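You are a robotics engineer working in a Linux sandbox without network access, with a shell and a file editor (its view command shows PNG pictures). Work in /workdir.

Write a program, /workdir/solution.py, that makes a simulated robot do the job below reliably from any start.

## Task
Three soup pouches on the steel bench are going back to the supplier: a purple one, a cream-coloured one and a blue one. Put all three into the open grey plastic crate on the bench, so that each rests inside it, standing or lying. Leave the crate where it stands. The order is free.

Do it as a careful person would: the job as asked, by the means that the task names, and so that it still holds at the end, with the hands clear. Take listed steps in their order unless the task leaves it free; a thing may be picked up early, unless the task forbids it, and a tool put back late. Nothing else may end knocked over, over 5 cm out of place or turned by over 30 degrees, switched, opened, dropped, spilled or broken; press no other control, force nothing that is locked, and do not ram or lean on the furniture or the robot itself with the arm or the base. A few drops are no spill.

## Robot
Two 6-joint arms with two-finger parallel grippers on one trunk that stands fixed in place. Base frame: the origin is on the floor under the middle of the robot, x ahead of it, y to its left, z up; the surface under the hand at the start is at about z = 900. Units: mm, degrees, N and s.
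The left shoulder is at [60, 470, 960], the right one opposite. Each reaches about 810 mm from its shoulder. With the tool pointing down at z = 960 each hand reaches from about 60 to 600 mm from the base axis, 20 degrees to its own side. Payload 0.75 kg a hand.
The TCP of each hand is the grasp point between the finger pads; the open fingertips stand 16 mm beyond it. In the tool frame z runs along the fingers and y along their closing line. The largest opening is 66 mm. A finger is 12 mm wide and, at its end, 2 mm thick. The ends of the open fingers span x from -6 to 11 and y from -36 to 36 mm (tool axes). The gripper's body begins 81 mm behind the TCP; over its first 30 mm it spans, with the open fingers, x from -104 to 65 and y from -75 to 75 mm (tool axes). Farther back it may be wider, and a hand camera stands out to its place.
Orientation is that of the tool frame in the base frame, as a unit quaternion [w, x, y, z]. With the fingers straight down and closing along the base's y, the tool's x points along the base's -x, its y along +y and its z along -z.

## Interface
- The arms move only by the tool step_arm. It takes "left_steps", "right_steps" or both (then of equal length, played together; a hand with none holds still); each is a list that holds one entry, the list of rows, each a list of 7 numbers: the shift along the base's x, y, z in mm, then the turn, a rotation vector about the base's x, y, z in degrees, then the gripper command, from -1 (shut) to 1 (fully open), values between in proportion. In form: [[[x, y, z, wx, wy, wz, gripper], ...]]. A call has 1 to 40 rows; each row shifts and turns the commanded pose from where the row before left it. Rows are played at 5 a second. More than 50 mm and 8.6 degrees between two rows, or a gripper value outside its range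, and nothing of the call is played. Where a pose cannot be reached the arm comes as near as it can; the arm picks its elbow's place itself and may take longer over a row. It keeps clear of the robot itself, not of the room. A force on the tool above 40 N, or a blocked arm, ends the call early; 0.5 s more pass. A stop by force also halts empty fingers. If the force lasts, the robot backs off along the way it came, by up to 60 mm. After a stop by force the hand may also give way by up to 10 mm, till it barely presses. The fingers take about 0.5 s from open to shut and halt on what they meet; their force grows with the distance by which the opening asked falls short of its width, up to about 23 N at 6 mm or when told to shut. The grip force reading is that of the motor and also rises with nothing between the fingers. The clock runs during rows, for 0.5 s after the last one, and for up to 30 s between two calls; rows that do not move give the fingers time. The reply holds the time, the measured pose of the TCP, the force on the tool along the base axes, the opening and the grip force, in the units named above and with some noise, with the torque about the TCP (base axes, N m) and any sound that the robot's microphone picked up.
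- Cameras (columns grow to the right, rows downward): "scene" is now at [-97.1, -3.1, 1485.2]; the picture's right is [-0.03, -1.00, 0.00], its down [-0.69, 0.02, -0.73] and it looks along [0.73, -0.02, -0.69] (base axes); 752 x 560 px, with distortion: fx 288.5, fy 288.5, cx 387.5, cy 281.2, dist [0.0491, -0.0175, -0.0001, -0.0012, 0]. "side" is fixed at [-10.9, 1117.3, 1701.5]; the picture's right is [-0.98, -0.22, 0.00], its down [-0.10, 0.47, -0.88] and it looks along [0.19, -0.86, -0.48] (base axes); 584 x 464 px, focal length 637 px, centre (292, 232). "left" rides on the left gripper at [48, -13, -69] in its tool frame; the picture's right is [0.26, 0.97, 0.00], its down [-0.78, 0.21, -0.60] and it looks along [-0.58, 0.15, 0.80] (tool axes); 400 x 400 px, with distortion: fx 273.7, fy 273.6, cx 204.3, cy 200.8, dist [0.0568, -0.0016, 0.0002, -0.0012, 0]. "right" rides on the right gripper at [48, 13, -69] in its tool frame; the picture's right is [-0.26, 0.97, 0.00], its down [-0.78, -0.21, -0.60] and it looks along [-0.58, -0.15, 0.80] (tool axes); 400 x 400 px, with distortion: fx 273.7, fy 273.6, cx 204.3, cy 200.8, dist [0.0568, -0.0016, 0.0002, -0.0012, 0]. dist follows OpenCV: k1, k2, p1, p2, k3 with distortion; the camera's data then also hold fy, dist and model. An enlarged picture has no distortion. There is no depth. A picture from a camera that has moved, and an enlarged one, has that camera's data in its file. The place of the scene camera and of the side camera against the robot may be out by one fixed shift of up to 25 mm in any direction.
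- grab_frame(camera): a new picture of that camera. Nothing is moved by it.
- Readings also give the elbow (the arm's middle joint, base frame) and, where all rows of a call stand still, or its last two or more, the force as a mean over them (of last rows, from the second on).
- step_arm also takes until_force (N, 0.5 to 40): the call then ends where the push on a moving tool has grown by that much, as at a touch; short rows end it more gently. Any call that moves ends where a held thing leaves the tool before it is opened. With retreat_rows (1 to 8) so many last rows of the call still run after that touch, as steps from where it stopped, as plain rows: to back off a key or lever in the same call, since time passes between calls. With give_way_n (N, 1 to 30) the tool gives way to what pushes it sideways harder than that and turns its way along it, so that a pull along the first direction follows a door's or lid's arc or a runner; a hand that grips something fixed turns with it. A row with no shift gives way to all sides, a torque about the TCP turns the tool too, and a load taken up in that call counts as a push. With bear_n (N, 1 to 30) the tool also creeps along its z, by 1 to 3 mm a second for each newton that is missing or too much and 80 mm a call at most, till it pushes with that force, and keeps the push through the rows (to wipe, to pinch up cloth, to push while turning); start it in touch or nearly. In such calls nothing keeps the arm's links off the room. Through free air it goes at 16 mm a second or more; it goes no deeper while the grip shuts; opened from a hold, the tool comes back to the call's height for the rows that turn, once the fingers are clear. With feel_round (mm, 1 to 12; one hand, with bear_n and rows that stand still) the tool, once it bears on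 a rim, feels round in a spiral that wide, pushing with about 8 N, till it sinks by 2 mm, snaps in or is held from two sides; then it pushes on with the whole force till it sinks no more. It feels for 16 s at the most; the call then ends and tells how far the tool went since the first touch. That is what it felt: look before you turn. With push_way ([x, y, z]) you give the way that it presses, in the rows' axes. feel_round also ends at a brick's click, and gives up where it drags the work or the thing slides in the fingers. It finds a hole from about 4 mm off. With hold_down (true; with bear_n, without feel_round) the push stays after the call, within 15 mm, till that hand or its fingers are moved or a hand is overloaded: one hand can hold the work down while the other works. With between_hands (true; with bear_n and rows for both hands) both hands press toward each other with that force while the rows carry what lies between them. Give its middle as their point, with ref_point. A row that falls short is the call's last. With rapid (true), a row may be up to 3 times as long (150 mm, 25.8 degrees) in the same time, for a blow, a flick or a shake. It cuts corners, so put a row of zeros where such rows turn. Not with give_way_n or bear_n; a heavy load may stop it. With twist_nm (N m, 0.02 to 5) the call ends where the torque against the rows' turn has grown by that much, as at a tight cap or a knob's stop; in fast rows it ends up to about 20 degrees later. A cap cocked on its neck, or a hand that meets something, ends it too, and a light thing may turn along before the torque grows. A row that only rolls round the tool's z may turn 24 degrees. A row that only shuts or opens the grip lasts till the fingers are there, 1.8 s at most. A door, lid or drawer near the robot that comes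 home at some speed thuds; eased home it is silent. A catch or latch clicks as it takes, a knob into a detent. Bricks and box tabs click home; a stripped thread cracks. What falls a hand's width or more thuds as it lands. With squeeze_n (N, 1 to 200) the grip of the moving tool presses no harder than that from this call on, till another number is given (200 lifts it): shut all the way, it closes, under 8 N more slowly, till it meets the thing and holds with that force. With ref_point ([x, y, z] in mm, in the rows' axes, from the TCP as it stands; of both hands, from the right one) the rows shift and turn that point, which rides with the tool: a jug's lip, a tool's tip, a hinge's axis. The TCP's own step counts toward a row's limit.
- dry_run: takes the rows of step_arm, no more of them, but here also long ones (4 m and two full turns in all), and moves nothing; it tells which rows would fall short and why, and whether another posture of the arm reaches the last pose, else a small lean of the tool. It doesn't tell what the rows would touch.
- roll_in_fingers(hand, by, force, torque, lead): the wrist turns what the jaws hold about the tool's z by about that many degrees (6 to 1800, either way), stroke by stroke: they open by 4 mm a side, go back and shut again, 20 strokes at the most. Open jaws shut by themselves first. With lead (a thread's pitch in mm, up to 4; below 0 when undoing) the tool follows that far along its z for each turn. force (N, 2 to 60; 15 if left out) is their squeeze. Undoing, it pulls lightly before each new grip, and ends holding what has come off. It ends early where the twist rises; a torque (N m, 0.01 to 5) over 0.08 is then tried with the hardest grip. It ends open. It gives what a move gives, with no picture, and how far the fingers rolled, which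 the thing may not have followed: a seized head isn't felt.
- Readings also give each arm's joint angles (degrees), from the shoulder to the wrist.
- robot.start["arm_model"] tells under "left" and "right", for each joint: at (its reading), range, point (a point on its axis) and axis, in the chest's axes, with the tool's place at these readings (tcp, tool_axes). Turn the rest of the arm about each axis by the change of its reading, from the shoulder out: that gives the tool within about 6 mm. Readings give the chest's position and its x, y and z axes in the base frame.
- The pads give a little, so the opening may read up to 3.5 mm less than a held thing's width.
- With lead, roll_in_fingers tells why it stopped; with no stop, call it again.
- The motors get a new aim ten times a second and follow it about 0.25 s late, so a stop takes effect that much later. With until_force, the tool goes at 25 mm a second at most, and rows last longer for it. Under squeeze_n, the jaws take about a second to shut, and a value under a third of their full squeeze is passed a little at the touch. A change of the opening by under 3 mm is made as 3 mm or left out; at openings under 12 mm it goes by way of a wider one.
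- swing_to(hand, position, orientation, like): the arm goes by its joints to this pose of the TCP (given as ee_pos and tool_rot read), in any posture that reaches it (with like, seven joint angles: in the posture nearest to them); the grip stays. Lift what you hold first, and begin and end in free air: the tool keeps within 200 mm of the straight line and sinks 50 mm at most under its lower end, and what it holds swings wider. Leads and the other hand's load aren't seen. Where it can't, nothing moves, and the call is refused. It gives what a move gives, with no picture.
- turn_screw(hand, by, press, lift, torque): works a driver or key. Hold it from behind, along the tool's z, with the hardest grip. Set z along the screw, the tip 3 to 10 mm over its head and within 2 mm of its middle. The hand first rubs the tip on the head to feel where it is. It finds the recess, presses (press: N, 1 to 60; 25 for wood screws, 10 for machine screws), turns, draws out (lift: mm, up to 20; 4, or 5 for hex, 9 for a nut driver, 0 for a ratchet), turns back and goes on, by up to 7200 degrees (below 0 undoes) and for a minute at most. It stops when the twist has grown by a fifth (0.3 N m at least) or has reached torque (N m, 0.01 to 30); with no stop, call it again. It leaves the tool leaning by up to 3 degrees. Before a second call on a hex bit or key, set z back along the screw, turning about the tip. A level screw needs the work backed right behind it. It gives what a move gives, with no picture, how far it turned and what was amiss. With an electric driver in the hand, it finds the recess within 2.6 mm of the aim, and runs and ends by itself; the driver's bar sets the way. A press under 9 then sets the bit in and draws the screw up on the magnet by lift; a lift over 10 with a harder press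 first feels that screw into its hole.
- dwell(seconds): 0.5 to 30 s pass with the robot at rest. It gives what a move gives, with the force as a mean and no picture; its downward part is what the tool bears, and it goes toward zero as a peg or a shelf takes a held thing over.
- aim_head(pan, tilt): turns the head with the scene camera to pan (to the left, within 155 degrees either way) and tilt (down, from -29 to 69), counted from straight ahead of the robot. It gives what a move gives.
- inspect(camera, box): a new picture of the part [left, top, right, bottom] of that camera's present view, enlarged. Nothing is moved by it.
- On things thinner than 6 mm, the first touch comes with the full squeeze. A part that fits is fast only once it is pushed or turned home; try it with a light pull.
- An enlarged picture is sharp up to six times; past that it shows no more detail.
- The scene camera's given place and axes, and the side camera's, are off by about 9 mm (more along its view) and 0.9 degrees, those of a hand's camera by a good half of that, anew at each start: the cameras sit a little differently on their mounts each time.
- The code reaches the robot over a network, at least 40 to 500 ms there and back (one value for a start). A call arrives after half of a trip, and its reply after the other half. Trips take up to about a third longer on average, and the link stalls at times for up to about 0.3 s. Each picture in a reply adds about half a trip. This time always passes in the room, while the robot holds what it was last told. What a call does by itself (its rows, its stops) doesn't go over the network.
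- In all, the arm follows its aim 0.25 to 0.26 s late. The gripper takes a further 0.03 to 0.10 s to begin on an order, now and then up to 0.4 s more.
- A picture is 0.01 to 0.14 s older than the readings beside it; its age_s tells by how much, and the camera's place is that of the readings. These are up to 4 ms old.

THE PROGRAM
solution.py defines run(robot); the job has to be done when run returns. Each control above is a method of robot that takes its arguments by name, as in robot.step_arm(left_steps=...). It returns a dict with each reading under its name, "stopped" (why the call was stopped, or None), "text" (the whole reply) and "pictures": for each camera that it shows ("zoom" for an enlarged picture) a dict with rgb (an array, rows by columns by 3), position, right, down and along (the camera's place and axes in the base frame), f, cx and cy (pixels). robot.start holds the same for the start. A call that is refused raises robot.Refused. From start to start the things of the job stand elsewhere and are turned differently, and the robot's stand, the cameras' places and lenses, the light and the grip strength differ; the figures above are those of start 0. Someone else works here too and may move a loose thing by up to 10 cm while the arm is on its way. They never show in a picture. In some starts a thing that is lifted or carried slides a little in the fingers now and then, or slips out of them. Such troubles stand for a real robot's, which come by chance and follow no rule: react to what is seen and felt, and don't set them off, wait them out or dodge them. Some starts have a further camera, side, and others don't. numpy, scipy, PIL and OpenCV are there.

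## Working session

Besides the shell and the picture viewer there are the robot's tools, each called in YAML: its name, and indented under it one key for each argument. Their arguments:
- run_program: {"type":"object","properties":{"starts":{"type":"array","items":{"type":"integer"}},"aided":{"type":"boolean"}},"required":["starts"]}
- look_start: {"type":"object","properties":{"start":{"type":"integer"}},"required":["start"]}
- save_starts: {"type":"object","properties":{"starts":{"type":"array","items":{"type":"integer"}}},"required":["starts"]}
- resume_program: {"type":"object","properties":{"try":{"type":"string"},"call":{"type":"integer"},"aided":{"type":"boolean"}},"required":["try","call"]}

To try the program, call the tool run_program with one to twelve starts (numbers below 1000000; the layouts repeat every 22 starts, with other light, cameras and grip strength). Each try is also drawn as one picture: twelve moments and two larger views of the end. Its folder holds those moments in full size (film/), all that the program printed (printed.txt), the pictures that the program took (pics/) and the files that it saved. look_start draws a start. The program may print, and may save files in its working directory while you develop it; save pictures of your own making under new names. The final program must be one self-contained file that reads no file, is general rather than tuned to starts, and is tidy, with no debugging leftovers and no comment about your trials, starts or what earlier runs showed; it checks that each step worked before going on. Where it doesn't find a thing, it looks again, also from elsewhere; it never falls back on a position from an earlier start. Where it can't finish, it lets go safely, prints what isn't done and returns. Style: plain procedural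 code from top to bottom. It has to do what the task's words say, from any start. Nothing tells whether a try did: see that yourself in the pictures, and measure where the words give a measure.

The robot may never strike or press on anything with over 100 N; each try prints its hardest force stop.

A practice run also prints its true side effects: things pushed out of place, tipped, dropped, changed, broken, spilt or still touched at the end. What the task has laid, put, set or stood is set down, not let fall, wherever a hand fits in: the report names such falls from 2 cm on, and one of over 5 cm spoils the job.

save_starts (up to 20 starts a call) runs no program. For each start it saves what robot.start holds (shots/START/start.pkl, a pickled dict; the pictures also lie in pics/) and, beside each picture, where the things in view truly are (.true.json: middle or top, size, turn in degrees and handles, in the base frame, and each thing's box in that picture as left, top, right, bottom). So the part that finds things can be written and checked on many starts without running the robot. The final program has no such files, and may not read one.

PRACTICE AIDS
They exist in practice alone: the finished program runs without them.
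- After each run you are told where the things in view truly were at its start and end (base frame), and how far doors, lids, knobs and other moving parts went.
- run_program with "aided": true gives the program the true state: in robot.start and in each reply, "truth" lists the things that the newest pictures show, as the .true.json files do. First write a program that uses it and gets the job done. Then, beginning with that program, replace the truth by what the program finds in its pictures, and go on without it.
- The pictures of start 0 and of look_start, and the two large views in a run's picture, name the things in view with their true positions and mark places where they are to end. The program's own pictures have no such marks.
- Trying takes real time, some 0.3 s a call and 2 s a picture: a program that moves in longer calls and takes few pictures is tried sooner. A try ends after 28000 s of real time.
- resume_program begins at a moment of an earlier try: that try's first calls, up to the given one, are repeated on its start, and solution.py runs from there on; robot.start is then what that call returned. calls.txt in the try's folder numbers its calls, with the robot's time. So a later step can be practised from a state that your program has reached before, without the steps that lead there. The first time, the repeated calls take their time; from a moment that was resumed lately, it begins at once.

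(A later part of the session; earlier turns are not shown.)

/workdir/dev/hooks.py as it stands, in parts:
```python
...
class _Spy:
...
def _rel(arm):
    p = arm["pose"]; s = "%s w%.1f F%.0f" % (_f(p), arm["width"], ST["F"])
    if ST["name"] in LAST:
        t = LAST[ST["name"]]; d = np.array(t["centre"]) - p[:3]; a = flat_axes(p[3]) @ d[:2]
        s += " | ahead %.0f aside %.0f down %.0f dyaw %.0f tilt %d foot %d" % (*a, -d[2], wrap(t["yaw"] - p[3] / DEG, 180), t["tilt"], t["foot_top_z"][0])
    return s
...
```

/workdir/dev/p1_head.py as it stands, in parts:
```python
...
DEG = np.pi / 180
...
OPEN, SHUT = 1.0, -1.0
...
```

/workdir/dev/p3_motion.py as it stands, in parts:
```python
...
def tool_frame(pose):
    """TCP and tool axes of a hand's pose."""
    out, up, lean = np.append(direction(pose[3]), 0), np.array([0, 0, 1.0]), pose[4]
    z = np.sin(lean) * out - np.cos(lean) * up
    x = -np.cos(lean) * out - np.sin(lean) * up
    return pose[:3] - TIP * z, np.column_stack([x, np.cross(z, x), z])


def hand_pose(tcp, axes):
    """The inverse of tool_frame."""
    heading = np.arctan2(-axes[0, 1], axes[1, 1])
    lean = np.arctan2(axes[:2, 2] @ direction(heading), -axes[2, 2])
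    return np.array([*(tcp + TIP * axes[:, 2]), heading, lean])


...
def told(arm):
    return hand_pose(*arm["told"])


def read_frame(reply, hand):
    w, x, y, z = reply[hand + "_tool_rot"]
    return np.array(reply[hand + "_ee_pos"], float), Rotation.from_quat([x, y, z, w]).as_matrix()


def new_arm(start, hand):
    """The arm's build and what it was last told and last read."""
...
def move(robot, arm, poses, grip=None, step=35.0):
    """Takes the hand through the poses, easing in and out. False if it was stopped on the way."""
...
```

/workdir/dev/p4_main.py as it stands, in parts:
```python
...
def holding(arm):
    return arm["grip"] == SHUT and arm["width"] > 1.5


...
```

run_program:
  starts: [15,26,3,11,4,19]
  aided: true

```text
start 15: the program ran to its end; ended at 240 s after 90 calls; force stops 0; side effects: none; picture: runs/024_start15/film.png
truly, at the start (base frame, mm): pepper bisque pouch middle [415.0, 244.0, 1000.0], turned -10.0 degrees; returns crate middle [424.0, -50.0, 985.0], turned -170.0 degrees; spinach soup pouch middle [372.0, -379.0, 1000.0], turned -79.0 degrees; broccoli soup pouch middle [445.0, 381.0, 993.0], turned 75.0 degrees; thermometer key middle [580.0, 470.0, 919.0], slid to -0.0 (shut 0.0, open 2.0); sponge middle [578.0, -440.0, 916.0]; probe thermometer middle [580.0, 380.0, 909.0], turned -90.0 degrees; tub lid middle [595.0, 620.0, 904.0], turned -90.0 degrees; printer switch middle [670.0, 430.0, 918.0], turned to -24.0 degrees (shut -24.0, open 24.0); feed key middle [699.0, 445.0, 954.0], slid to -0.0 (shut 0.0, open 2.0); print key middle [699.0, 515.0, 954.0], slid to -0.0 (shut 0.0, open 2.0)
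truly, at the end (base frame, mm): pepper bisque pouch middle [323.0, -50.0, 1012.0], turned -71.0 degrees; returns crate middle [424.0, -50.0, 985.0], turned -170.0 degrees; spinach soup pouch middle [491.0, -84.0, 1012.0], turned -147.0 degrees; broccoli soup pouch middle [396.0, 16.0, 1005.0], turned -33.0 degrees
truly, parts that move: thermometer key slides from 0 (shut) to 2 (open) mm: -0 at the start, -0 to -0 on the way, -0 at the end; printer switch turns from -24 (shut) to 24 (open) degrees: -24 at the start, -24 to -24 on the way, -24 at the end; feed key slides from 0 (shut) to 2 (open) mm: -0 at the start, -0 to -0 on the way, -0 at the end; print key slides from 0 (shut) to 2 (open) mm: -0 at the start, -0 to -0 on the way, -0 at the end; top bench drawer unit drawer slides from 0 (shut) to 635 (open) mm: 0 at the start, 0 to 0 on the way, 0 at the end; shop scale tare button slides from 0 (shut) to 2 (open) mm: -0 at the start, -0 to -0 on the way, -0 at the end; soup kettle heat dial turns from 210 (shut) to 0 (open) degrees: 140 at the start, 140 to 140 on the way, 140 at the end
All three pouches are in the crate.
looks 3 plans 3 helds 3

start 26: the program ran to its end; ended at 280 s after 115 calls; force stops 0; side effects: broccoli pouch was dropped, not set down; broccoli soup pouch was let fall 9 cm into its place; picture: runs/024_start26/film.png
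truly, at the start (base frame, mm): pepper bisque pouch middle [420.0, 131.0, 1000.0], turned -17.0 degrees; returns crate middle [442.0, -156.0, 985.0], turned -89.0 degrees; spinach soup pouch middle [395.0, -447.0, 1000.0], turned 177.0 degrees; broccoli soup pouch middle [328.0, 356.0, 993.0], turned 136.0 degrees; sponge middle [578.0, -490.0, 916.0]; thermometer key middle [580.0, 420.0, 919.0], slid to -0.0 (shut 0.0, open 2.0); probe thermometer middle [580.0, 330.0, 909.0], turned -90.0 degrees; tub lid middle [595.0, 570.0, 904.0], turned -90.0 degrees; soup kettle heat dial middle [668.0, -320.0, 952.0], turned to 140.0 degrees (shut 210.0, open 0.0); print key middle [699.0, 465.0, 954.0], slid to -0.0 (shut 0.0, open 2.0)
truly, at the end (base frame, mm): pepper bisque pouch middle [382.0, -63.0, 1012.0], turned -66.0 degrees; returns crate middle [447.0, -157.0, 985.0], turned -89.0 degrees; spinach soup pouch middle [491.0, -221.0, 1029.0], turned -112.0 degrees; broccoli soup pouch middle [518.0, -150.0, 931.0], turned -2.0 degrees
truly, parts that move: thermometer key slides from 0 (shut) to 2 (open) mm: -0 at the start, -0 to -0 on the way, -0 at the end; soup kettle heat dial turns from 210 (shut) to 0 (open) degrees: 140 at the start, 140 to 140 on the way, 140 at the end; print key slides from 0 (shut) to 2 (open) mm: -0 at the start, -0 to -0 on the way, -0 at the end; printer switch turns from -24 (shut) to 24 (open) degrees: -24 at the start, -24 to -24 on the way, -24 at the end; feed key slides from 0 (shut) to 2 (open) mm: -0 at the start, -0 to -0 on the way, -0 at the end; top bench drawer unit drawer slides from 0 (shut) to 635 (open) mm: 0 at the start, 0 to 0 on the way, 0 at the end
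      STOP stopped in row 8 (left hand): the held thing left the tool; the commanded p (439 -41 1152 -39 55) w0.0 F13 | ahead 156 aside -75 down 219 dyaw 37 tilt 95 foot 885
Not done, as not in the crate: blue
looks 3 plans 3 helds 3

start 3: the program ran to its end; ended at 242 s after 93 calls; force stops 0; side effects: none; picture: runs/024_start3/film.png
truly, at the start (base frame, mm): pepper bisque pouch middle [409.0, 298.0, 1000.0], turned -141.0 degrees; returns crate middle [469.0, -87.0, 985.0], turned -174.0 degrees; spinach soup pouch middle [414.0, -448.0, 1000.0], turned 79.0 degrees; broccoli soup pouch middle [466.0, 454.0, 993.0], turned 94.0 degrees; sponge middle [628.0, -440.0, 916.0]; probe thermometer middle [630.0, 380.0, 909.0], turned -90.0 degrees
truly, at the end (base frame, mm): pepper bisque pouch middle [336.0, -83.0, 1012.0], turned 109.0 degrees; returns crate middle [469.0, -87.0, 985.0], turned -174.0 degrees; spinach soup pouch middle [524.0, -143.0, 1012.0], turned 25.0 degrees; broccoli soup pouch middle [421.0, -40.0, 1005.0], turned 129.0 degrees
truly, parts that move: thermometer key slides from 0 (shut) to 2 (open) mm: -0 at the start, -0 to -0 on the way, -0 at the end; printer switch turns from -24 (shut) to 24 (open) degrees: -24 at the start, -24 to -24 on the way, -24 at the end; feed key slides from 0 (shut) to 2 (open) mm: -0 at the start, -0 to -0 on the way, -0 at the end; top bench drawer unit drawer slides from 0 (shut) to 635 (open) mm: 0 at the start, 0 to 0 on the way, 0 at the end; print key slides from 0 (shut) to 2 (open) mm: -0 at the start, -0 to -0 on the way, -0 at the end; shop scale tare button slides from 0 (shut) to 2 (open) mm: -0 at the start, -0 to -0 on the way, -0 at the end; soup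 kettle heat dial turns from 210 (shut) to 0 (open) degrees: 140 at the start, 140 to 140 on the way, 140 at the end
All three pouches are in the crate.
looks 3 plans 3 helds 3

start 11: the program ran to its end; ended at 264 s after 98 calls; force stops 0; side effects: broccoli soup pouch was let fall 2 cm into its place; picture: runs/024_start11/film.png
truly, at the start (base frame, mm): pepper bisque pouch middle [368.0, 219.0, 1000.0], turned 63.0 degrees; returns crate middle [497.0, -72.0, 985.0], turned -172.0 degrees; spinach soup pouch middle [442.0, -344.0, 1000.0], turned -93.0 degrees; broccoli soup pouch middle [515.0, 394.0, 993.0], turned 3.0 degrees; sponge middle [628.0, -490.0, 916.0]; thermometer key middle [630.0, 420.0, 919.0], slid to -0.0 (shut 0.0, open 2.0); probe thermometer middle [630.0, 330.0, 909.0], turned -90.0 degrees; tub lid middle [645.0, 570.0, 904.0], turned -90.0 degrees
truly, at the end (base frame, mm): pepper bisque pouch middle [383.0, -44.0, 1012.0], turned 118.0 degrees; returns crate middle [497.0, -72.0, 985.0], turned -172.0 degrees; spinach soup pouch middle [494.0, -139.0, 1012.0], turned -149.0 degrees; broccoli soup pouch middle [485.0, -76.0, 1005.0], turned -136.0 degrees
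truly, parts that move: thermometer key slides from 0 (shut) to 2 (open) mm: -0 at the start, -0 to -0 on the way, -0 at the end; printer switch turns from -24 (shut) to 24 (open) degrees: -24 at the start, -24 to -24 on the way, -24 at the end; feed key slides from 0 (shut) to 2 (open) mm: -0 at the start, -0 to -0 on the way, -0 at the end; top bench drawer unit drawer slides from 0 (shut) to 635 (open) mm: 0 at the start, 0 to 0 on the way, 0 at the end; print key slides from 0 (shut) to 2 (open) mm: -0 at the start, -0 to -0 on the way, -0 at the end; shop scale tare button slides from 0 (shut) to 2 (open) mm: -0 at the start, -0 to -0 on the way, -0 at the end; printer cover turns from 0 (shut) to 100 (open) degrees: -0 at the start, -0 to -0 on the way, -0 at the end; soup kettle heat dial turns from 210 (shut) to 0 (open) degrees: 140 at the start, 140 to 140 on the way, 140 at the end
All three pouches are in the crate.
looks 3 plans 3 helds 3

start 4: the program ran to its end; ended at 334 s after 120 calls; force stops 0; side effects: none; picture: runs/024_start4/film.png
truly, at the start (base frame, mm): pepper bisque pouch middle [420.0, 131.0, 1000.0], turned -17.0 degrees; returns crate middle [442.0, -156.0, 985.0], turned -89.0 degrees; spinach soup pouch middle [395.0, -447.0, 1000.0], turned 177.0 degrees; broccoli soup pouch middle [328.0, 356.0, 993.0], turned 136.0 degrees; sponge middle [578.0, -490.0, 916.0]; thermometer key middle [580.0, 420.0, 919.0], slid to -0.0 (shut 0.0, open 2.0); probe thermometer middle [580.0, 330.0, 909.0], turned -90.0 degrees; tub lid middle [595.0, 570.0, 904.0], turned -90.0 degrees; print key middle [699.0, 465.0, 954.0], slid to -0.0 (shut 0.0, open 2.0); soup kettle heat dial middle [668.0, -320.0, 952.0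], turned to 140.0 degrees (shut 210.0, open 0.0)
truly, at the end (base frame, mm): pepper bisque pouch middle [355.0, -83.0, 1012.0], turned -72.0 degrees; returns crate middle [442.0, -156.0, 985.0], turned -89.0 degrees; spinach soup pouch middle [445.0, -236.0, 1012.0], turned -141.0 degrees; broccoli soup pouch middle [438.0, -55.0, 1005.0], turned 131.0 degrees
truly, parts that move: thermometer key slides from 0 (shut) to 2 (open) mm: -0 at the start, -0 to -0 on the way, -0 at the end; print key slides from 0 (shut) to 2 (open) mm: -0 at the start, -0 to -0 on the way, -0 at the end; soup kettle heat dial turns from 210 (shut) to 0 (open) degrees: 140 at the start, 140 to 140 on the way, 140 at the end; printer switch turns from -24 (shut) to 24 (open) degrees: -24 at the start, -24 to -24 on the way, -24 at the end; feed key slides from 0 (shut) to 2 (open) mm: -0 at the start, -0 to -0 on the way, -0 at the end; top bench drawer unit drawer slides from 0 (shut) to 635 (open) mm: 0 at the start, 0 to 0 on the way, 0 at the end
      STOP stopped in row 25 (left hand): the held thing left the tool; the commanded  (324 356 1110 -45 15) w0.0 F4 | ahead -43 aside -5 down 117 dyaw -43 tilt 0 foot 900
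All three pouches are in the crate.
looks 4 plans 4 helds 3

start 19: the program ran to its end; ended at 257 s after 95 calls; force stops 0; side effects: none; picture: runs/024_start19/film.png
truly, at the start (base frame, mm): pepper bisque pouch middle [501.0, 358.0, 1000.0], turned 82.0 degrees; returns crate middle [462.0, 69.0, 985.0], turned 2.0 degrees; spinach soup pouch middle [338.0, -276.0, 1000.0], turned -65.0 degrees; broccoli soup pouch middle [390.0, 513.0, 993.0], turned -168.0 degrees; probe thermometer middle [580.0, 480.0, 909.0], turned -90.0 degrees; thermometer key middle [580.0, 570.0, 919.0], slid to -0.0 (shut 0.0, open 2.0); sponge middle [578.0, -340.0, 916.0]; printer switch middle [670.0, 530.0, 918.0], turned to -24.0 degrees (shut -24.0, open 24.0)
truly, at the end (base frame, mm): pepper bisque pouch middle [505.0, 132.0, 1012.0], turned 160.0 degrees; returns crate middle [462.0, 69.0, 985.0], turned 2.0 degrees; spinach soup pouch middle [323.0, 24.0, 1012.0], turned -82.0 degrees; broccoli soup pouch middle [421.0, 74.0, 1005.0], turned 161.0 degrees
truly, parts that move: thermometer key slides from 0 (shut) to 2 (open) mm: -0 at the start, -0 to -0 on the way, -0 at the end; printer switch turns from -24 (shut) to 24 (open) degrees: -24 at the start, -24 to -24 on the way, -24 at the end; feed key slides from 0 (shut) to 2 (open) mm: -0 at the start, -0 to -0 on the way, -0 at the end; print key slides from 0 (shut) to 2 (open) mm: -0 at the start, -0 to -0 on the way, -0 at the end; top bench drawer unit drawer slides from 0 (shut) to 635 (open) mm: 0 at the start, 0 to 0 on the way, 0 at the end; soup kettle heat dial turns from 210 (shut) to 0 (open) degrees: 140 at the start, 140 to 140 on the way, 140 at the end
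All three pouches are in the crate.
looks 3 plans 3 helds 3
```

```bash
cd /workdir/runs && cat 024_start26/trace.txt | cut -c1-190 | grep -v "check\|crate " ; echo; grep -v "check\|crate " 024_start11/trace.txt | cut -c1-190
```

```text
t8    calibration  s0.86 
t8    world    purple(432 129 900 -16 0) cream(410 -455 900 -3 0) blue(337 350 900 135 0) shift(0 0 27)
t27   look    blue s0.70 (331 417 1139 -86 0) change(-12 7 -8 0 -3 0) err(-3 1 -8 -1) tilt0
t27   plan    blue (325 357 1018 -45 15)(412 -46 1222 -39 65)(458 -45 1030 -39 45)
t57   pre     blue s1.16 nearby 1.16
t63   shut    blue (324 357 1018 -45 15) w19.9 F10 | ahead 3 aside -4 down 24 dyaw 1 tilt 4 foot 899
t69   lift     (322 358 1110 -45 15) w19.9 F18 | ahead 4 aside -7 down 24 dyaw 0 tilt 4 foot 991
t75   way      (414 -49 1220 -39 64) w19.7 F23 | ahead 5 aside -14 down 24 dyaw -2 tilt 16 foot 1088 off(1 -3 -14)
t75   held    blue s0.82 change(-4 -7 1 -1 -17 1) (414 -49 1220 -39 64) w19.7 F23 | ahead 5 aside -14 down 24 dyaw -2 tilt 16 foot 1088
      STOP stopped in row 8 (left hand): the held thing left the tool; the commanded p (439 -41 1152 -39 55) w0.0 F13 | ahead 156 aside -75 down 219 dyaw 37 tilt 95 foot 885
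t79   way      (439 -41 1152 -39 55) w0.0 F13 | ahead 156 aside -75 down 219 dyaw 37 tilt 95 foot 885 off(-23 -3 75)
t86   gone    blue (421 -28 1169 -39 54) w66.0 F15 | ahead 178 aside -74 down 236 dyaw 37 tilt 95 foot 885
t92   world    purple(424 133 900 -16 0) cream(402 -451 900 -3 0) blue(525 -105 941 2 95) shift(-8 4 27)
t105  look    purple s0.85 (376 214 1150 -57 9) change(1 8 -1 -1 1 3) err(4 10 -1 0) tilt0
t105  plan    purple (424 141 1032 -17 20)(391 -66 1252 -67 70)(388 -60 1044 -67 39)
t134  pre     purple s0.90 nearby 0.90
t142  shut    purple (425 140 1036 -17 20) w18.2 F12 | ahead -3 aside -11 down 36 dyaw -1 tilt 0 foot 900
t148  lift     (422 141 1133 -17 20) w18.2 F30 | ahead -4 aside -10 down 36 dyaw -2 tilt 1 foot 996
t154  way      (390 -68 1259 -67 69) w17.3 F27 | ahead 21 aside -4 down 23 dyaw 1 tilt 30 foot 1109 off(-1 -2 -5)
t154  held    purple s1.20 change(1 -4 10 0 4 1) (390 -68 1259 -67 69) w17.3 F27 | ahead 22 aside -5 down 23 dyaw 1 tilt 30 foot 1109
t161  way      (388 -52 1086 -67 39) w16.3 F13 | ahead 4 aside -9 down 39 dyaw -0 tilt 3 foot 942 off(1 4 1)
t162  step     went 10.4 above 33 foot 932
t163  step     went 11.1 above 22 foot 920
t164  step     went 7.8 above 15 foot 912
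t165  step     went 5.9 above 9 foot 912
t166  step     went 0.3 above 8 foot 912
t166  touch   purple (387 -55 1050 -67 40) w16.3 F23 | ahead 6 aside -7 down 38 dyaw 1 tilt 1 foot 912
t176  gone    purple (379 -40 1148 -67 45) w66.0 F8 | ahead 22 aside -6 down 136 dyaw 1 tilt 0 foot 912
t196  world    purple(387 -59 912 -67 0) cream(403 -447 900 -3 0) shift(-8 8 27)
t202  look    cream s0.98 (354 -404 1139 -45 0) change(-5 0 -4 -4 1 2) err(3 0 -4 -4) tilt0
t202  plan    cream (398 -447 1032 -7 15)(479 -208 1250 65 50)(479 -208 1044 65 32)
t213  pre     cream s0.93 nearby 0.93
t222  shut    cream (397 -448 1035 -7 14) w18.7 F2 | ahead -2 aside -5 down 35 dyaw 5 tilt 0 foot 900
t228  lift     (395 -449 1127 -7 15) w18.7 F21 | ahead -2 aside -5 down 35 dyaw 3 tilt 0 foot 991
t234  way      (481 -211 1253 65 49) w18.5 F8 | ahead 8 aside -3 down 47 dyaw 2 tilt 9 foot 1095 off(2 -3 -9)
t234  held    cream s1.36 change(-2 9 -10 2 8 -3) (481 -211 1253 65 49) w18.5 F8 | ahead 9 aside -2 down 47 dyaw 2 tilt 9 foot 1095
t241  way      (484 -218 1089 65 31) w18.2 F16 | ahead 4 aside -0 down 43 dyaw 4 tilt 11 foot 932 off(2 -1 -12)
t242  step     went 7.9 above 26 foot 921
t243  step     went 7.0 above 19 foot 911
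t244  step     went 1.9 above 17 foot 910
t245  step     went 1.2 above 15 foot 910
t245  touch   cream (482 -216 1071 65 33) w18.0 F19 | ahead 7 aside 0 down 43 dyaw 5 tilt 16 foot 910
t254  gone    cream (473 -232 1177 65 32) w66.0 F20 | ahead 17 aside -12 down 148 dyaw 3 tilt 20 foot 906
t277  world    purple(385 -58 912 -67 0) cream(498 -228 912 66 0) shift(-9 8 27)

t9    calibration  s0.87 
t9    world    purple(372 220 900 64 0) cream(451 -344 900 86 0) blue(518 395 900 4 0) shift(0 0 5)
t31   look    purple s0.86 (353 283 1139 -74 0) change(1 1 -6 -1 -3 0) err(6 2 -6 0) tilt0
t31   plan    purple (374 221 1032 -117 15)(387 -45 1253 -62 66)(386 -42 1044 -62 35)
t59   pre     purple s1.00 nearby 1.00
t67   shut    purple (371 220 1032 -117 15) w19.9 F5 | ahead 4 aside -2 down 32 dyaw -0 tilt 0 foot 900
t73   lift     (373 220 1130 -117 15) w19.9 F28 | ahead 3 aside -2 down 32 dyaw -1 tilt 1 foot 997
t79   way      (390 -47 1249 -62 64) w19.7 F22 | ahead 20 aside -0 down 34 dyaw 1 tilt 28 foot 1090 off(3 -2 -17)
t79   held    purple s1.10 change(3 0 0 0 3 2) (390 -47 1249 -62 64) w19.7 F22 | ahead 20 aside -0 down 34 dyaw 1 tilt 28 foot 1090
t85   way      (382 -42 1079 -62 34) w19.7 F27 | ahead 0 aside -1 down 39 dyaw -0 tilt 2 foot 936 off(0 1 -13)
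t86   step     went 9.6 above 25 foot 926
t87   step     went 10.9 above 14 foot 915
t88   step     went 7.2 above 6 foot 912
t89   step     went 0.2 above 6 foot 912
t89   touch   purple (383 -44 1051 -62 35) w19.5 F27 | ahead 1 aside 0 down 39 dyaw -0 tilt 0 foot 912
t100  gone    purple (376 -32 1150 -62 44) w65.7 F11 | ahead 14 aside 0 down 138 dyaw -0 tilt 0 foot 912
t106  world    purple(390 -41 912 -62 0) cream(451 -343 900 86 0) blue(518 396 900 4 0) shift(1 1 5)
t114  look    blue s0.84 (446 453 1139 -38 8) change(-2 1 -5 -1 0 3) err(1 3 -5 0) tilt0
t114  plan    blue (516 397 1018 3 15)(468 -18 1222 -61 66)(468 -17 1030 -61 48)
t133  pre     blue s0.89 nearby 0.89
t142  shut    blue (515 396 1018 3 13) w21.4 F5 | ahead 0 aside 1 down 24 dyaw -1 tilt 2 foot 900
t148  lift     (514 397 1123 3 14) w21.4 F29 | ahead 1 aside -0 down 24 dyaw -2 tilt 2 foot 1004
t154  way      (470 -19 1220 -60 64) w21.1 F10 | ahead 14 aside 4 down 20 dyaw 0 tilt 33 foot 1086 off(2 -1 -14)
t154  held    blue s0.60 change(12 5 5 2 -27 -1) (470 -19 1220 -60 64) w21.1 F10 | ahead 15 aside 3 down 20 dyaw 0 tilt 33 foot 1086
t163  way      (455 -21 1066 -61 48) w21.1 F3 | ahead 7 aside 5 down 24 dyaw 1 tilt 16 foot 934 off(-1 1 -7)
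t164  step     went 9.4 above 31 foot 924
t165  step     went 3.5 above 27 foot 921
t166  step     went -1.9 above 29 foot 922
t167  step     went -1.8 above 31 foot 924
t168  step     went -0.4 above 31 foot 924
t168  touch   blue (457 -20 1058 -60 51) w21.1 F29 | ahead 8 aside 6 down 24 dyaw 1 tilt 19 foot 924
t178  gone    blue (446 -5 1123 -61 46) w65.9 F9 | ahead 91 aside 11 down 118 dyaw -39 tilt 0 foot 912
t185  world    purple(390 -41 912 -62 0) cream(451 -343 900 86 0) blue(483 12 912 -57 0) shift(0 1 5)
t196  look    cream s1.19 (402 -389 1139 44 0) change(-14 -6 5 1 1 0) err(-6 -5 5 0) tilt0
t196  plan    cream (436 -349 1032 87 15)(506 -126 1253 38 56)(496 -131 1044 38 34)
t208  pre     cream s1.00 nearby 1.00
t215  shut    cream (436 -350 1029 87 15) w20.4 F8 | ahead 6 aside -2 down 28 dyaw -1 tilt 2 foot 900
t221  lift     (435 -351 1128 87 15) w20.4 F27 | ahead 6 aside -2 down 29 dyaw -1 tilt 2 foot 998
t227  way      (507 -125 1250 38 54) w20.0 F34 | ahead 17 aside -0 down 23 dyaw -1 tilt 25 foot 1103 off(2 1 -15)
t227  held    cream s1.12 change(9 6 7 2 -3 -4) (507 -125 1250 38 54) w20.0 F34 | ahead 18 aside 0 down 22 dyaw -1 tilt 25 foot 1104
t236  way      (488 -139 1081 38 33) w19.9 F2 | ahead 8 aside -0 down 29 dyaw 0 tilt 4 foot 946 off(0 -1 -4)
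t237  step     went 10.3 above 33 foot 937
t238  step     went 8.3 above 24 foot 928
t239  step     went 7.8 above 16 foot 920
t240  step     went 7.2 above 9 foot 913
t241  step     went 3.8 above 6 foot 910
t242  step     went 0.8 above 3 foot 909
t242  touch   cream (488 -138 1043 38 35) w19.7 F10 | ahead 6 aside -0 down 33 dyaw -1 tilt 2 foot 909
t253  gone    cream (474 -148 1140 38 32) w65.9 F3 | ahead 21 aside -5 down 128 dyaw -7 tilt 0 foot 912
t259  world    purple(386 -43 912 -64 0) cream(497 -138 912 32 0) blue(479 10 912 -57 0) shift(-4 0 5)
```

View /workdir/runs/024_start26/film.png

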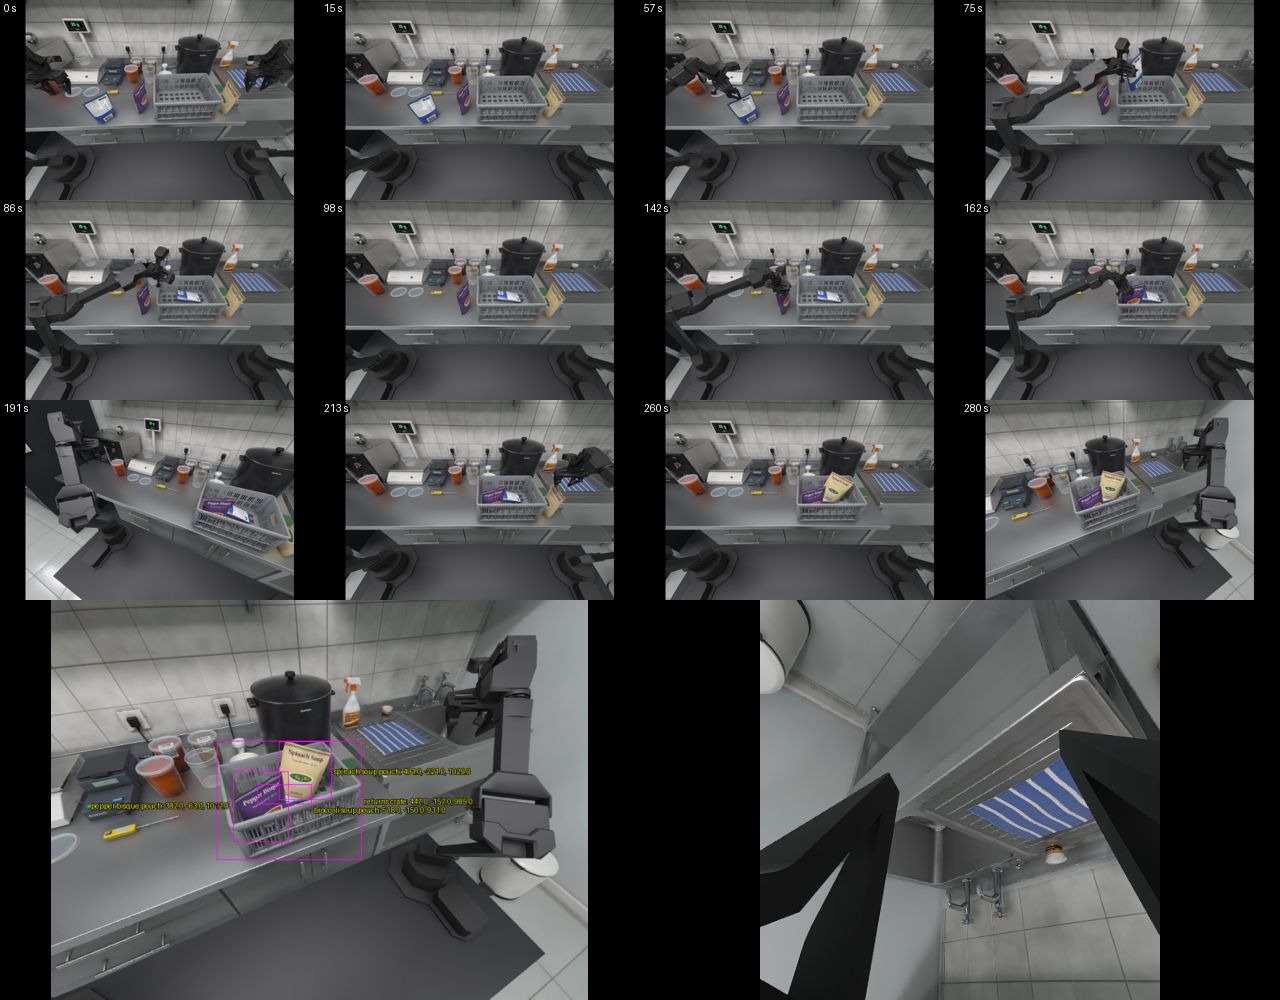

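```bash
cd /workdir/runs/024_start26 && ls . pics film | head -80; sed -n 1,40p calls.txt | cut -c1-260; cat /workdir/dev/bx.sh; cat /workdir/dev/x_lean.py | head -60
```

```text
.:
calls.txt
film
film.png
log.pkl
pics
printed.txt
solution.py
trace.txt

film:
00_0s.png
01_15s.png
02_57s.png
03_75s.png
04_86s.png
05_98s.png
06_142s.png
07_162s.png
08_191s.png
09_213s.png
10_260s.png
11_280s.png

pics:
000_left.json
000_left.png
000_right.json
000_right.png
000_scene.json
000_scene.png
000_side.json
000_side.png
005_scene.json
005_scene.png
006_scene.json
006_scene.png
007_zoom.json
007_zoom.png
008_zoom.json
008_zoom.png
009_zoom.json
009_zoom.png
013_left.json
013_left.png
018_scene.json
018_scene.png
019_zoom.json
019_zoom.png
028_scene.json
028_scene.png
029_zoom.json
029_zoom.png
039_scene.json
039_scene.png
040_zoom.json
040_zoom.png
041_zoom.json
041_zoom.png
042_zoom.json
042_zoom.png
043_zoom.json
043_zoom.png
047_left.json
047_left.png
053_scene.json
053_scene.png
054_zoom.json
054_zoom.png
064_scene.json
064_scene.png
065_zoom.json
065_zoom.png
080_scene.json
080_scene.png
081_zoom.json
081_zoom.png
082_zoom.json
082_zoom.png
083_zoom.json
1 3.6 s step_arm
2 7.2 s step_arm
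3 8.2 s aim_head
4 8.3 s grab_frame
5 15.0 s grab_frame
6 16.0 s inspect
7 18.0 s inspect
8 21.0 s inspect
9 27.4 s step_arm
10 27.4 s grab_frame
11 54.8 s step_arm
12 55.8 s step_arm
13 56.8 s step_arm
14 56.8 s grab_frame
15 57.0 s inspect
16 60.0 s step_arm
17 61.0 s step_arm
18 62.8 s step_arm
19 69.0 s step_arm
20 74.7 s step_arm
21 74.8 s grab_frame
22 75.0 s inspect
23 78.6 s step_arm
24 80.3 s step_arm
25 82.1 s step_arm
26 83.9 s step_arm
27 85.7 s step_arm
28 92.0 s step_arm
29 92.1 s grab_frame
30 92.4 s inspect
31 92.8 s inspect
32 93.2 s inspect
33 98.0 s inspect
34 104.7 s step_arm
35 104.7 s grab_frame
36 131.1 s step_arm
37 132.0 s step_arm
38 133.0 s step_arm
39 134.0 s step_arm
40 134.0 s grab_frame
#!/bin/bash
# usage: bx.sh exp.py 'extra python'
cd /workdir; cat dev/p1_head.py dev/p2_vision.py dev/p3_motion.py dev/p4_main.py dev/hooks.py dev/$1 > solution.py; echo "$2" >> solution.py
def note(*a, **k): pass
def run(robot):
    robot = _Spy(robot)
    arms = {h: new_arm(robot.start, h) for h in ("left", "right")}
    for a in arms.values(): park(robot, a)
    robot.grab_frame(camera="scene")
    for name, hand, depth, off, lean in CASES:
        arm = arms[hand]; ST["name"] = name; t = LAST[name]; home = np.array(t["centre"][:2]); out = []
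        if t["tilt"] > 20: continue
        h = t["yaw"] * DEG; h = h if abs(wrap(h - bearing_of(arm, home))) < np.pi / 2 else wrap(h + np.pi)
        pick = np.array([*(home + off * direction(h)), BENCH + POUCH_SIZE[name][1] - depth, h, lean * DEG])
        above = upward(pick, depth + 19)
        move(robot, arm, [upward(told(arm), max(0, above[2] + 10 - told(arm)[2])), upward(above, 10), above], OPEN); settle(robot, arm, above)
        move(robot, arm, [told(arm) + pick - above], step=20); settle(robot, arm, pick, 4); z0 = told(arm)
        set_grip(robot, arm, SHUT); arm["first width"] = arm["width"]
        def log():
            u = LAST[name]; d = np.array(u["centre"]) - arm["pose"][:3]
            out.append("L%d:t%d a%d f%d w%.0f" % (round(arm["pose"][4] / DEG), u["tilt"], d[:2] @ direction(arm["pose"][3]), arm["pose"][2] - u["foot_top_z"][0], arm["width"]))
        log(); move(robot, arm, [upward(z0, 100)], step=8); log()
        for L in (35, 50, 62, 74, 60, 48, 36):
            p = upward(z0, 100); p[4] = L * DEG; move(robot, arm, [p]); log()
        move(robot, arm, [upward(z0, 40)]); lower_till_borne(robot, arm, pick[2]); let_go(robot, arm); robot.grab_frame(camera="scene")
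        print(name[0], depth, off, " | ".join(out))
```

View /workdir/runs/024_start26/pics/029_zoom.png

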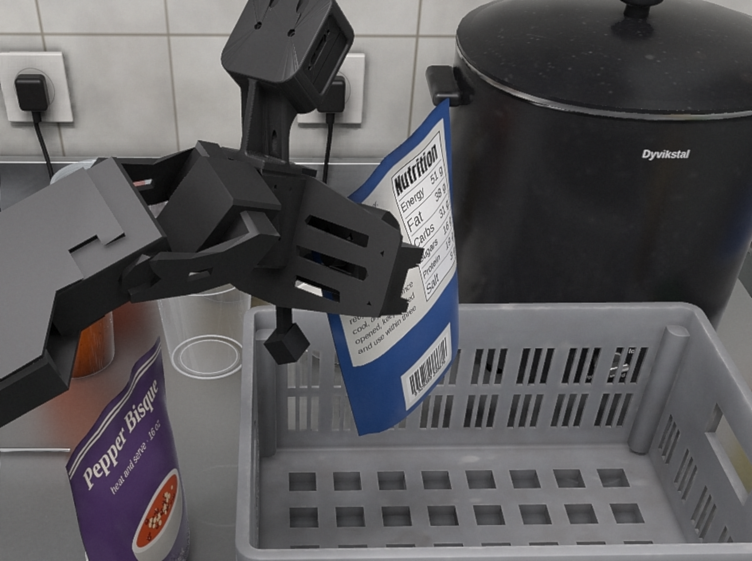

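```bash
cd /workdir && cat > dev/x_desc.py <<'E'
def run(robot):
    robot = _Spy(robot)
    arm = new_arm({**robot.start, "arm_model": robot.start.get("arm_model") or ARM}, "left") if 0 else None
    r = robot.start
    frame = read_frame(r, "left")
    arm = {"hand": "left", "told": tool_frame(np.array([413, -46, 1234, -39 * DEG, 65 * DEG])), "grip": SHUT, "pose": hand_pose(*frame), "width": r["left_gripper_width"]}
    ST["name"] = "blue"
    a, b = told(arm), np.array([462, -38, 1077, -39 * DEG, 45 * DEG])
    for p in np.linspace(a, b, 13)[1:]:
        move(robot, arm, [p], step=26)
        rep = robot.dwell(seconds=0.5)
        print(_rel(arm), "G%.1f" % rep["left_grip_force"])
        if not holding(arm): break
E
dev/bx.sh x_desc.py ''
```

```text
(no output)
```

resume_program:
  try: "024_start26"
  call: 22
  aided: true

```text
start 26: the program ran to its end; ended at 84 s after 8 calls; force stops 0; side effects: broccoli pouch was dropped, not set down; broccoli soup pouch was let fall 9 cm into its place; picture: runs/025_start26/film.png
truly, at the start (base frame, mm): pepper bisque pouch middle [420.0, 131.0, 1000.0], turned -17.0 degrees; returns crate middle [442.0, -156.0, 985.0], turned -89.0 degrees; spinach soup pouch middle [395.0, -447.0, 1000.0], turned 177.0 degrees; broccoli soup pouch middle [328.0, 356.0, 993.0], turned 136.0 degrees; sponge middle [578.0, -490.0, 916.0]; thermometer key middle [580.0, 420.0, 919.0], slid to -0.0 (shut 0.0, open 2.0); probe thermometer middle [580.0, 330.0, 909.0], turned -90.0 degrees; tub lid middle [595.0, 570.0, 904.0], turned -90.0 degrees; soup kettle heat dial middle [668.0, -320.0, 952.0], turned to 140.0 degrees (shut 210.0, open 0.0); print key middle [699.0, 465.0, 954.0], slid to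 -0.0 (shut 0.0, open 2.0)
truly, at the end (base frame, mm): pepper bisque pouch middle [420.0, 131.0, 1000.0], turned -17.0 degrees; returns crate middle [445.0, -156.0, 985.0], turned -89.0 degrees; spinach soup pouch middle [395.0, -447.0, 1000.0], turned 177.0 degrees; broccoli soup pouch middle [505.0, -220.0, 933.0], turned 1.0 degrees; empty quart tub middle [750.0, 100.0, 966.0], turned -90.0 degrees; sample bowl middle [760.0, -50.0, 930.0], turned -90.0 degrees
truly, parts that move: thermometer key slides from 0 (shut) to 2 (open) mm: -0 at the start, -0 to -0 on the way, -0 at the end; soup kettle heat dial turns from 210 (shut) to 0 (open) degrees: 140 at the start, 140 to 140 on the way, 140 at the end; print key slides from 0 (shut) to 2 (open) mm: -0 at the start, -0 to -0 on the way, -0 at the end; printer switch turns from -24 (shut) to 24 (open) degrees: -24 at the start, -24 to -24 on the way, -24 at the end; feed key slides from 0 (shut) to 2 (open) mm: -0 at the start, -0 to -0 on the way, -0 at the end; top bench drawer unit drawer slides from 0 (shut) to 635 (open) mm: 0 at the start, 0 to 0 on the way, 0 at the end
(416 -51 1211 -39 63) w19.7 F14 | ahead 4 aside -14 down 25 dyaw -2 tilt 15 foot 1079 G32.9
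(419 -49 1199 -39 61) w19.7 F5 | ahead 5 aside -14 down 25 dyaw -2 tilt 13 foot 1068 G33.0
(423 -49 1186 -39 60) w19.7 F2 | ahead 4 aside -14 down 25 dyaw -2 tilt 12 foot 1056 G33.1
      STOP stopped in row 2 (left hand): the held thing left the tool; the commanded p (427 -47 1181 -39 59) w0.0 F12 | ahead 170 aside -86 down 248 dyaw 40 tilt 95 foot 885
(427 -47 1181 -39 59) w0.0 F12 | ahead 170 aside -86 down 248 dyaw 40 tilt 95 foot 885 G25.8
```

```bash
cd /workdir && sed -i 's/np.array(\[462, -38, 1077, -39 \* DEG, 45 \* DEG\])/np.array([393, -30, 1214, -39 * DEG, 45 * DEG])/; s/13)\[1:\]/9)[1:]/' dev/x_desc.py && dev/bx.sh x_desc.py ''
```

```text
(no output)
```

resume_program:
  try: "024_start26"
  call: 22
  aided: true

```text
start 26: the program ran to its end; ended at 92 s after 16 calls; force stops 0; side effects: broccoli pouch is still touched; picture: runs/026_start26/film.png
truly, at the start (base frame, mm): pepper bisque pouch middle [420.0, 131.0, 1000.0], turned -17.0 degrees; returns crate middle [442.0, -156.0, 985.0], turned -89.0 degrees; spinach soup pouch middle [395.0, -447.0, 1000.0], turned 177.0 degrees; broccoli soup pouch middle [328.0, 356.0, 993.0], turned 136.0 degrees; sponge middle [578.0, -490.0, 916.0]; thermometer key middle [580.0, 420.0, 919.0], slid to -0.0 (shut 0.0, open 2.0); probe thermometer middle [580.0, 330.0, 909.0], turned -90.0 degrees; tub lid middle [595.0, 570.0, 904.0], turned -90.0 degrees; soup kettle heat dial middle [668.0, -320.0, 952.0], turned to 140.0 degrees (shut 210.0, open 0.0); print key middle [699.0, 465.0, 954.0], slid to -0.0 (shut 0.0, open 2.0)
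truly, at the end (base frame, mm): pepper bisque pouch middle [420.0, 131.0, 1000.0], turned -17.0 degrees; returns crate middle [442.0, -156.0, 985.0], turned -89.0 degrees; spinach soup pouch middle [395.0, -447.0, 1000.0], turned 177.0 degrees; broccoli soup pouch middle [385.0, -53.0, 1170.0], turned 137.0 degrees
truly, parts that move: thermometer key slides from 0 (shut) to 2 (open) mm: -0 at the start, -0 to -0 on the way, -0 at the end; soup kettle heat dial turns from 210 (shut) to 0 (open) degrees: 140 at the start, 140 to 140 on the way, 140 at the end; print key slides from 0 (shut) to 2 (open) mm: -0 at the start, -0 to -0 on the way, -0 at the end
(412 -48 1218 -39 62) w19.7 F33 | ahead 5 aside -15 down 25 dyaw -2 tilt 14 foot 1087 G33.1
(408 -46 1215 -39 59) w19.7 F34 | ahead 3 aside -14 down 25 dyaw -2 tilt 12 foot 1086 G33.0
(406 -44 1213 -39 57) w19.7 F36 | ahead 3 aside -14 down 26 dyaw -2 tilt 9 foot 1085 G33.2
(401 -43 1211 -39 54) w19.7 F35 | ahead 1 aside -14 down 26 dyaw -3 tilt 7 foot 1085 G33.3
(398 -41 1209 -39 52) w19.7 F37 | ahead 1 aside -14 down 27 dyaw -3 tilt 4 foot 1084 G32.7
(396 -40 1206 -39 49) w19.7 F36 | ahead -1 aside -14 down 27 dyaw -3 tilt 2 foot 1084 G32.8
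(393 -38 1204 -39 47) w19.7 F15 | ahead 3 aside -16 down 26 dyaw -4 tilt 1 foot 1084 G32.5
(394 -39 1196 -39 46) w19.7 F14 | ahead 2 aside -17 down 26 dyaw -4 tilt 2 foot 1075 G32.7
```

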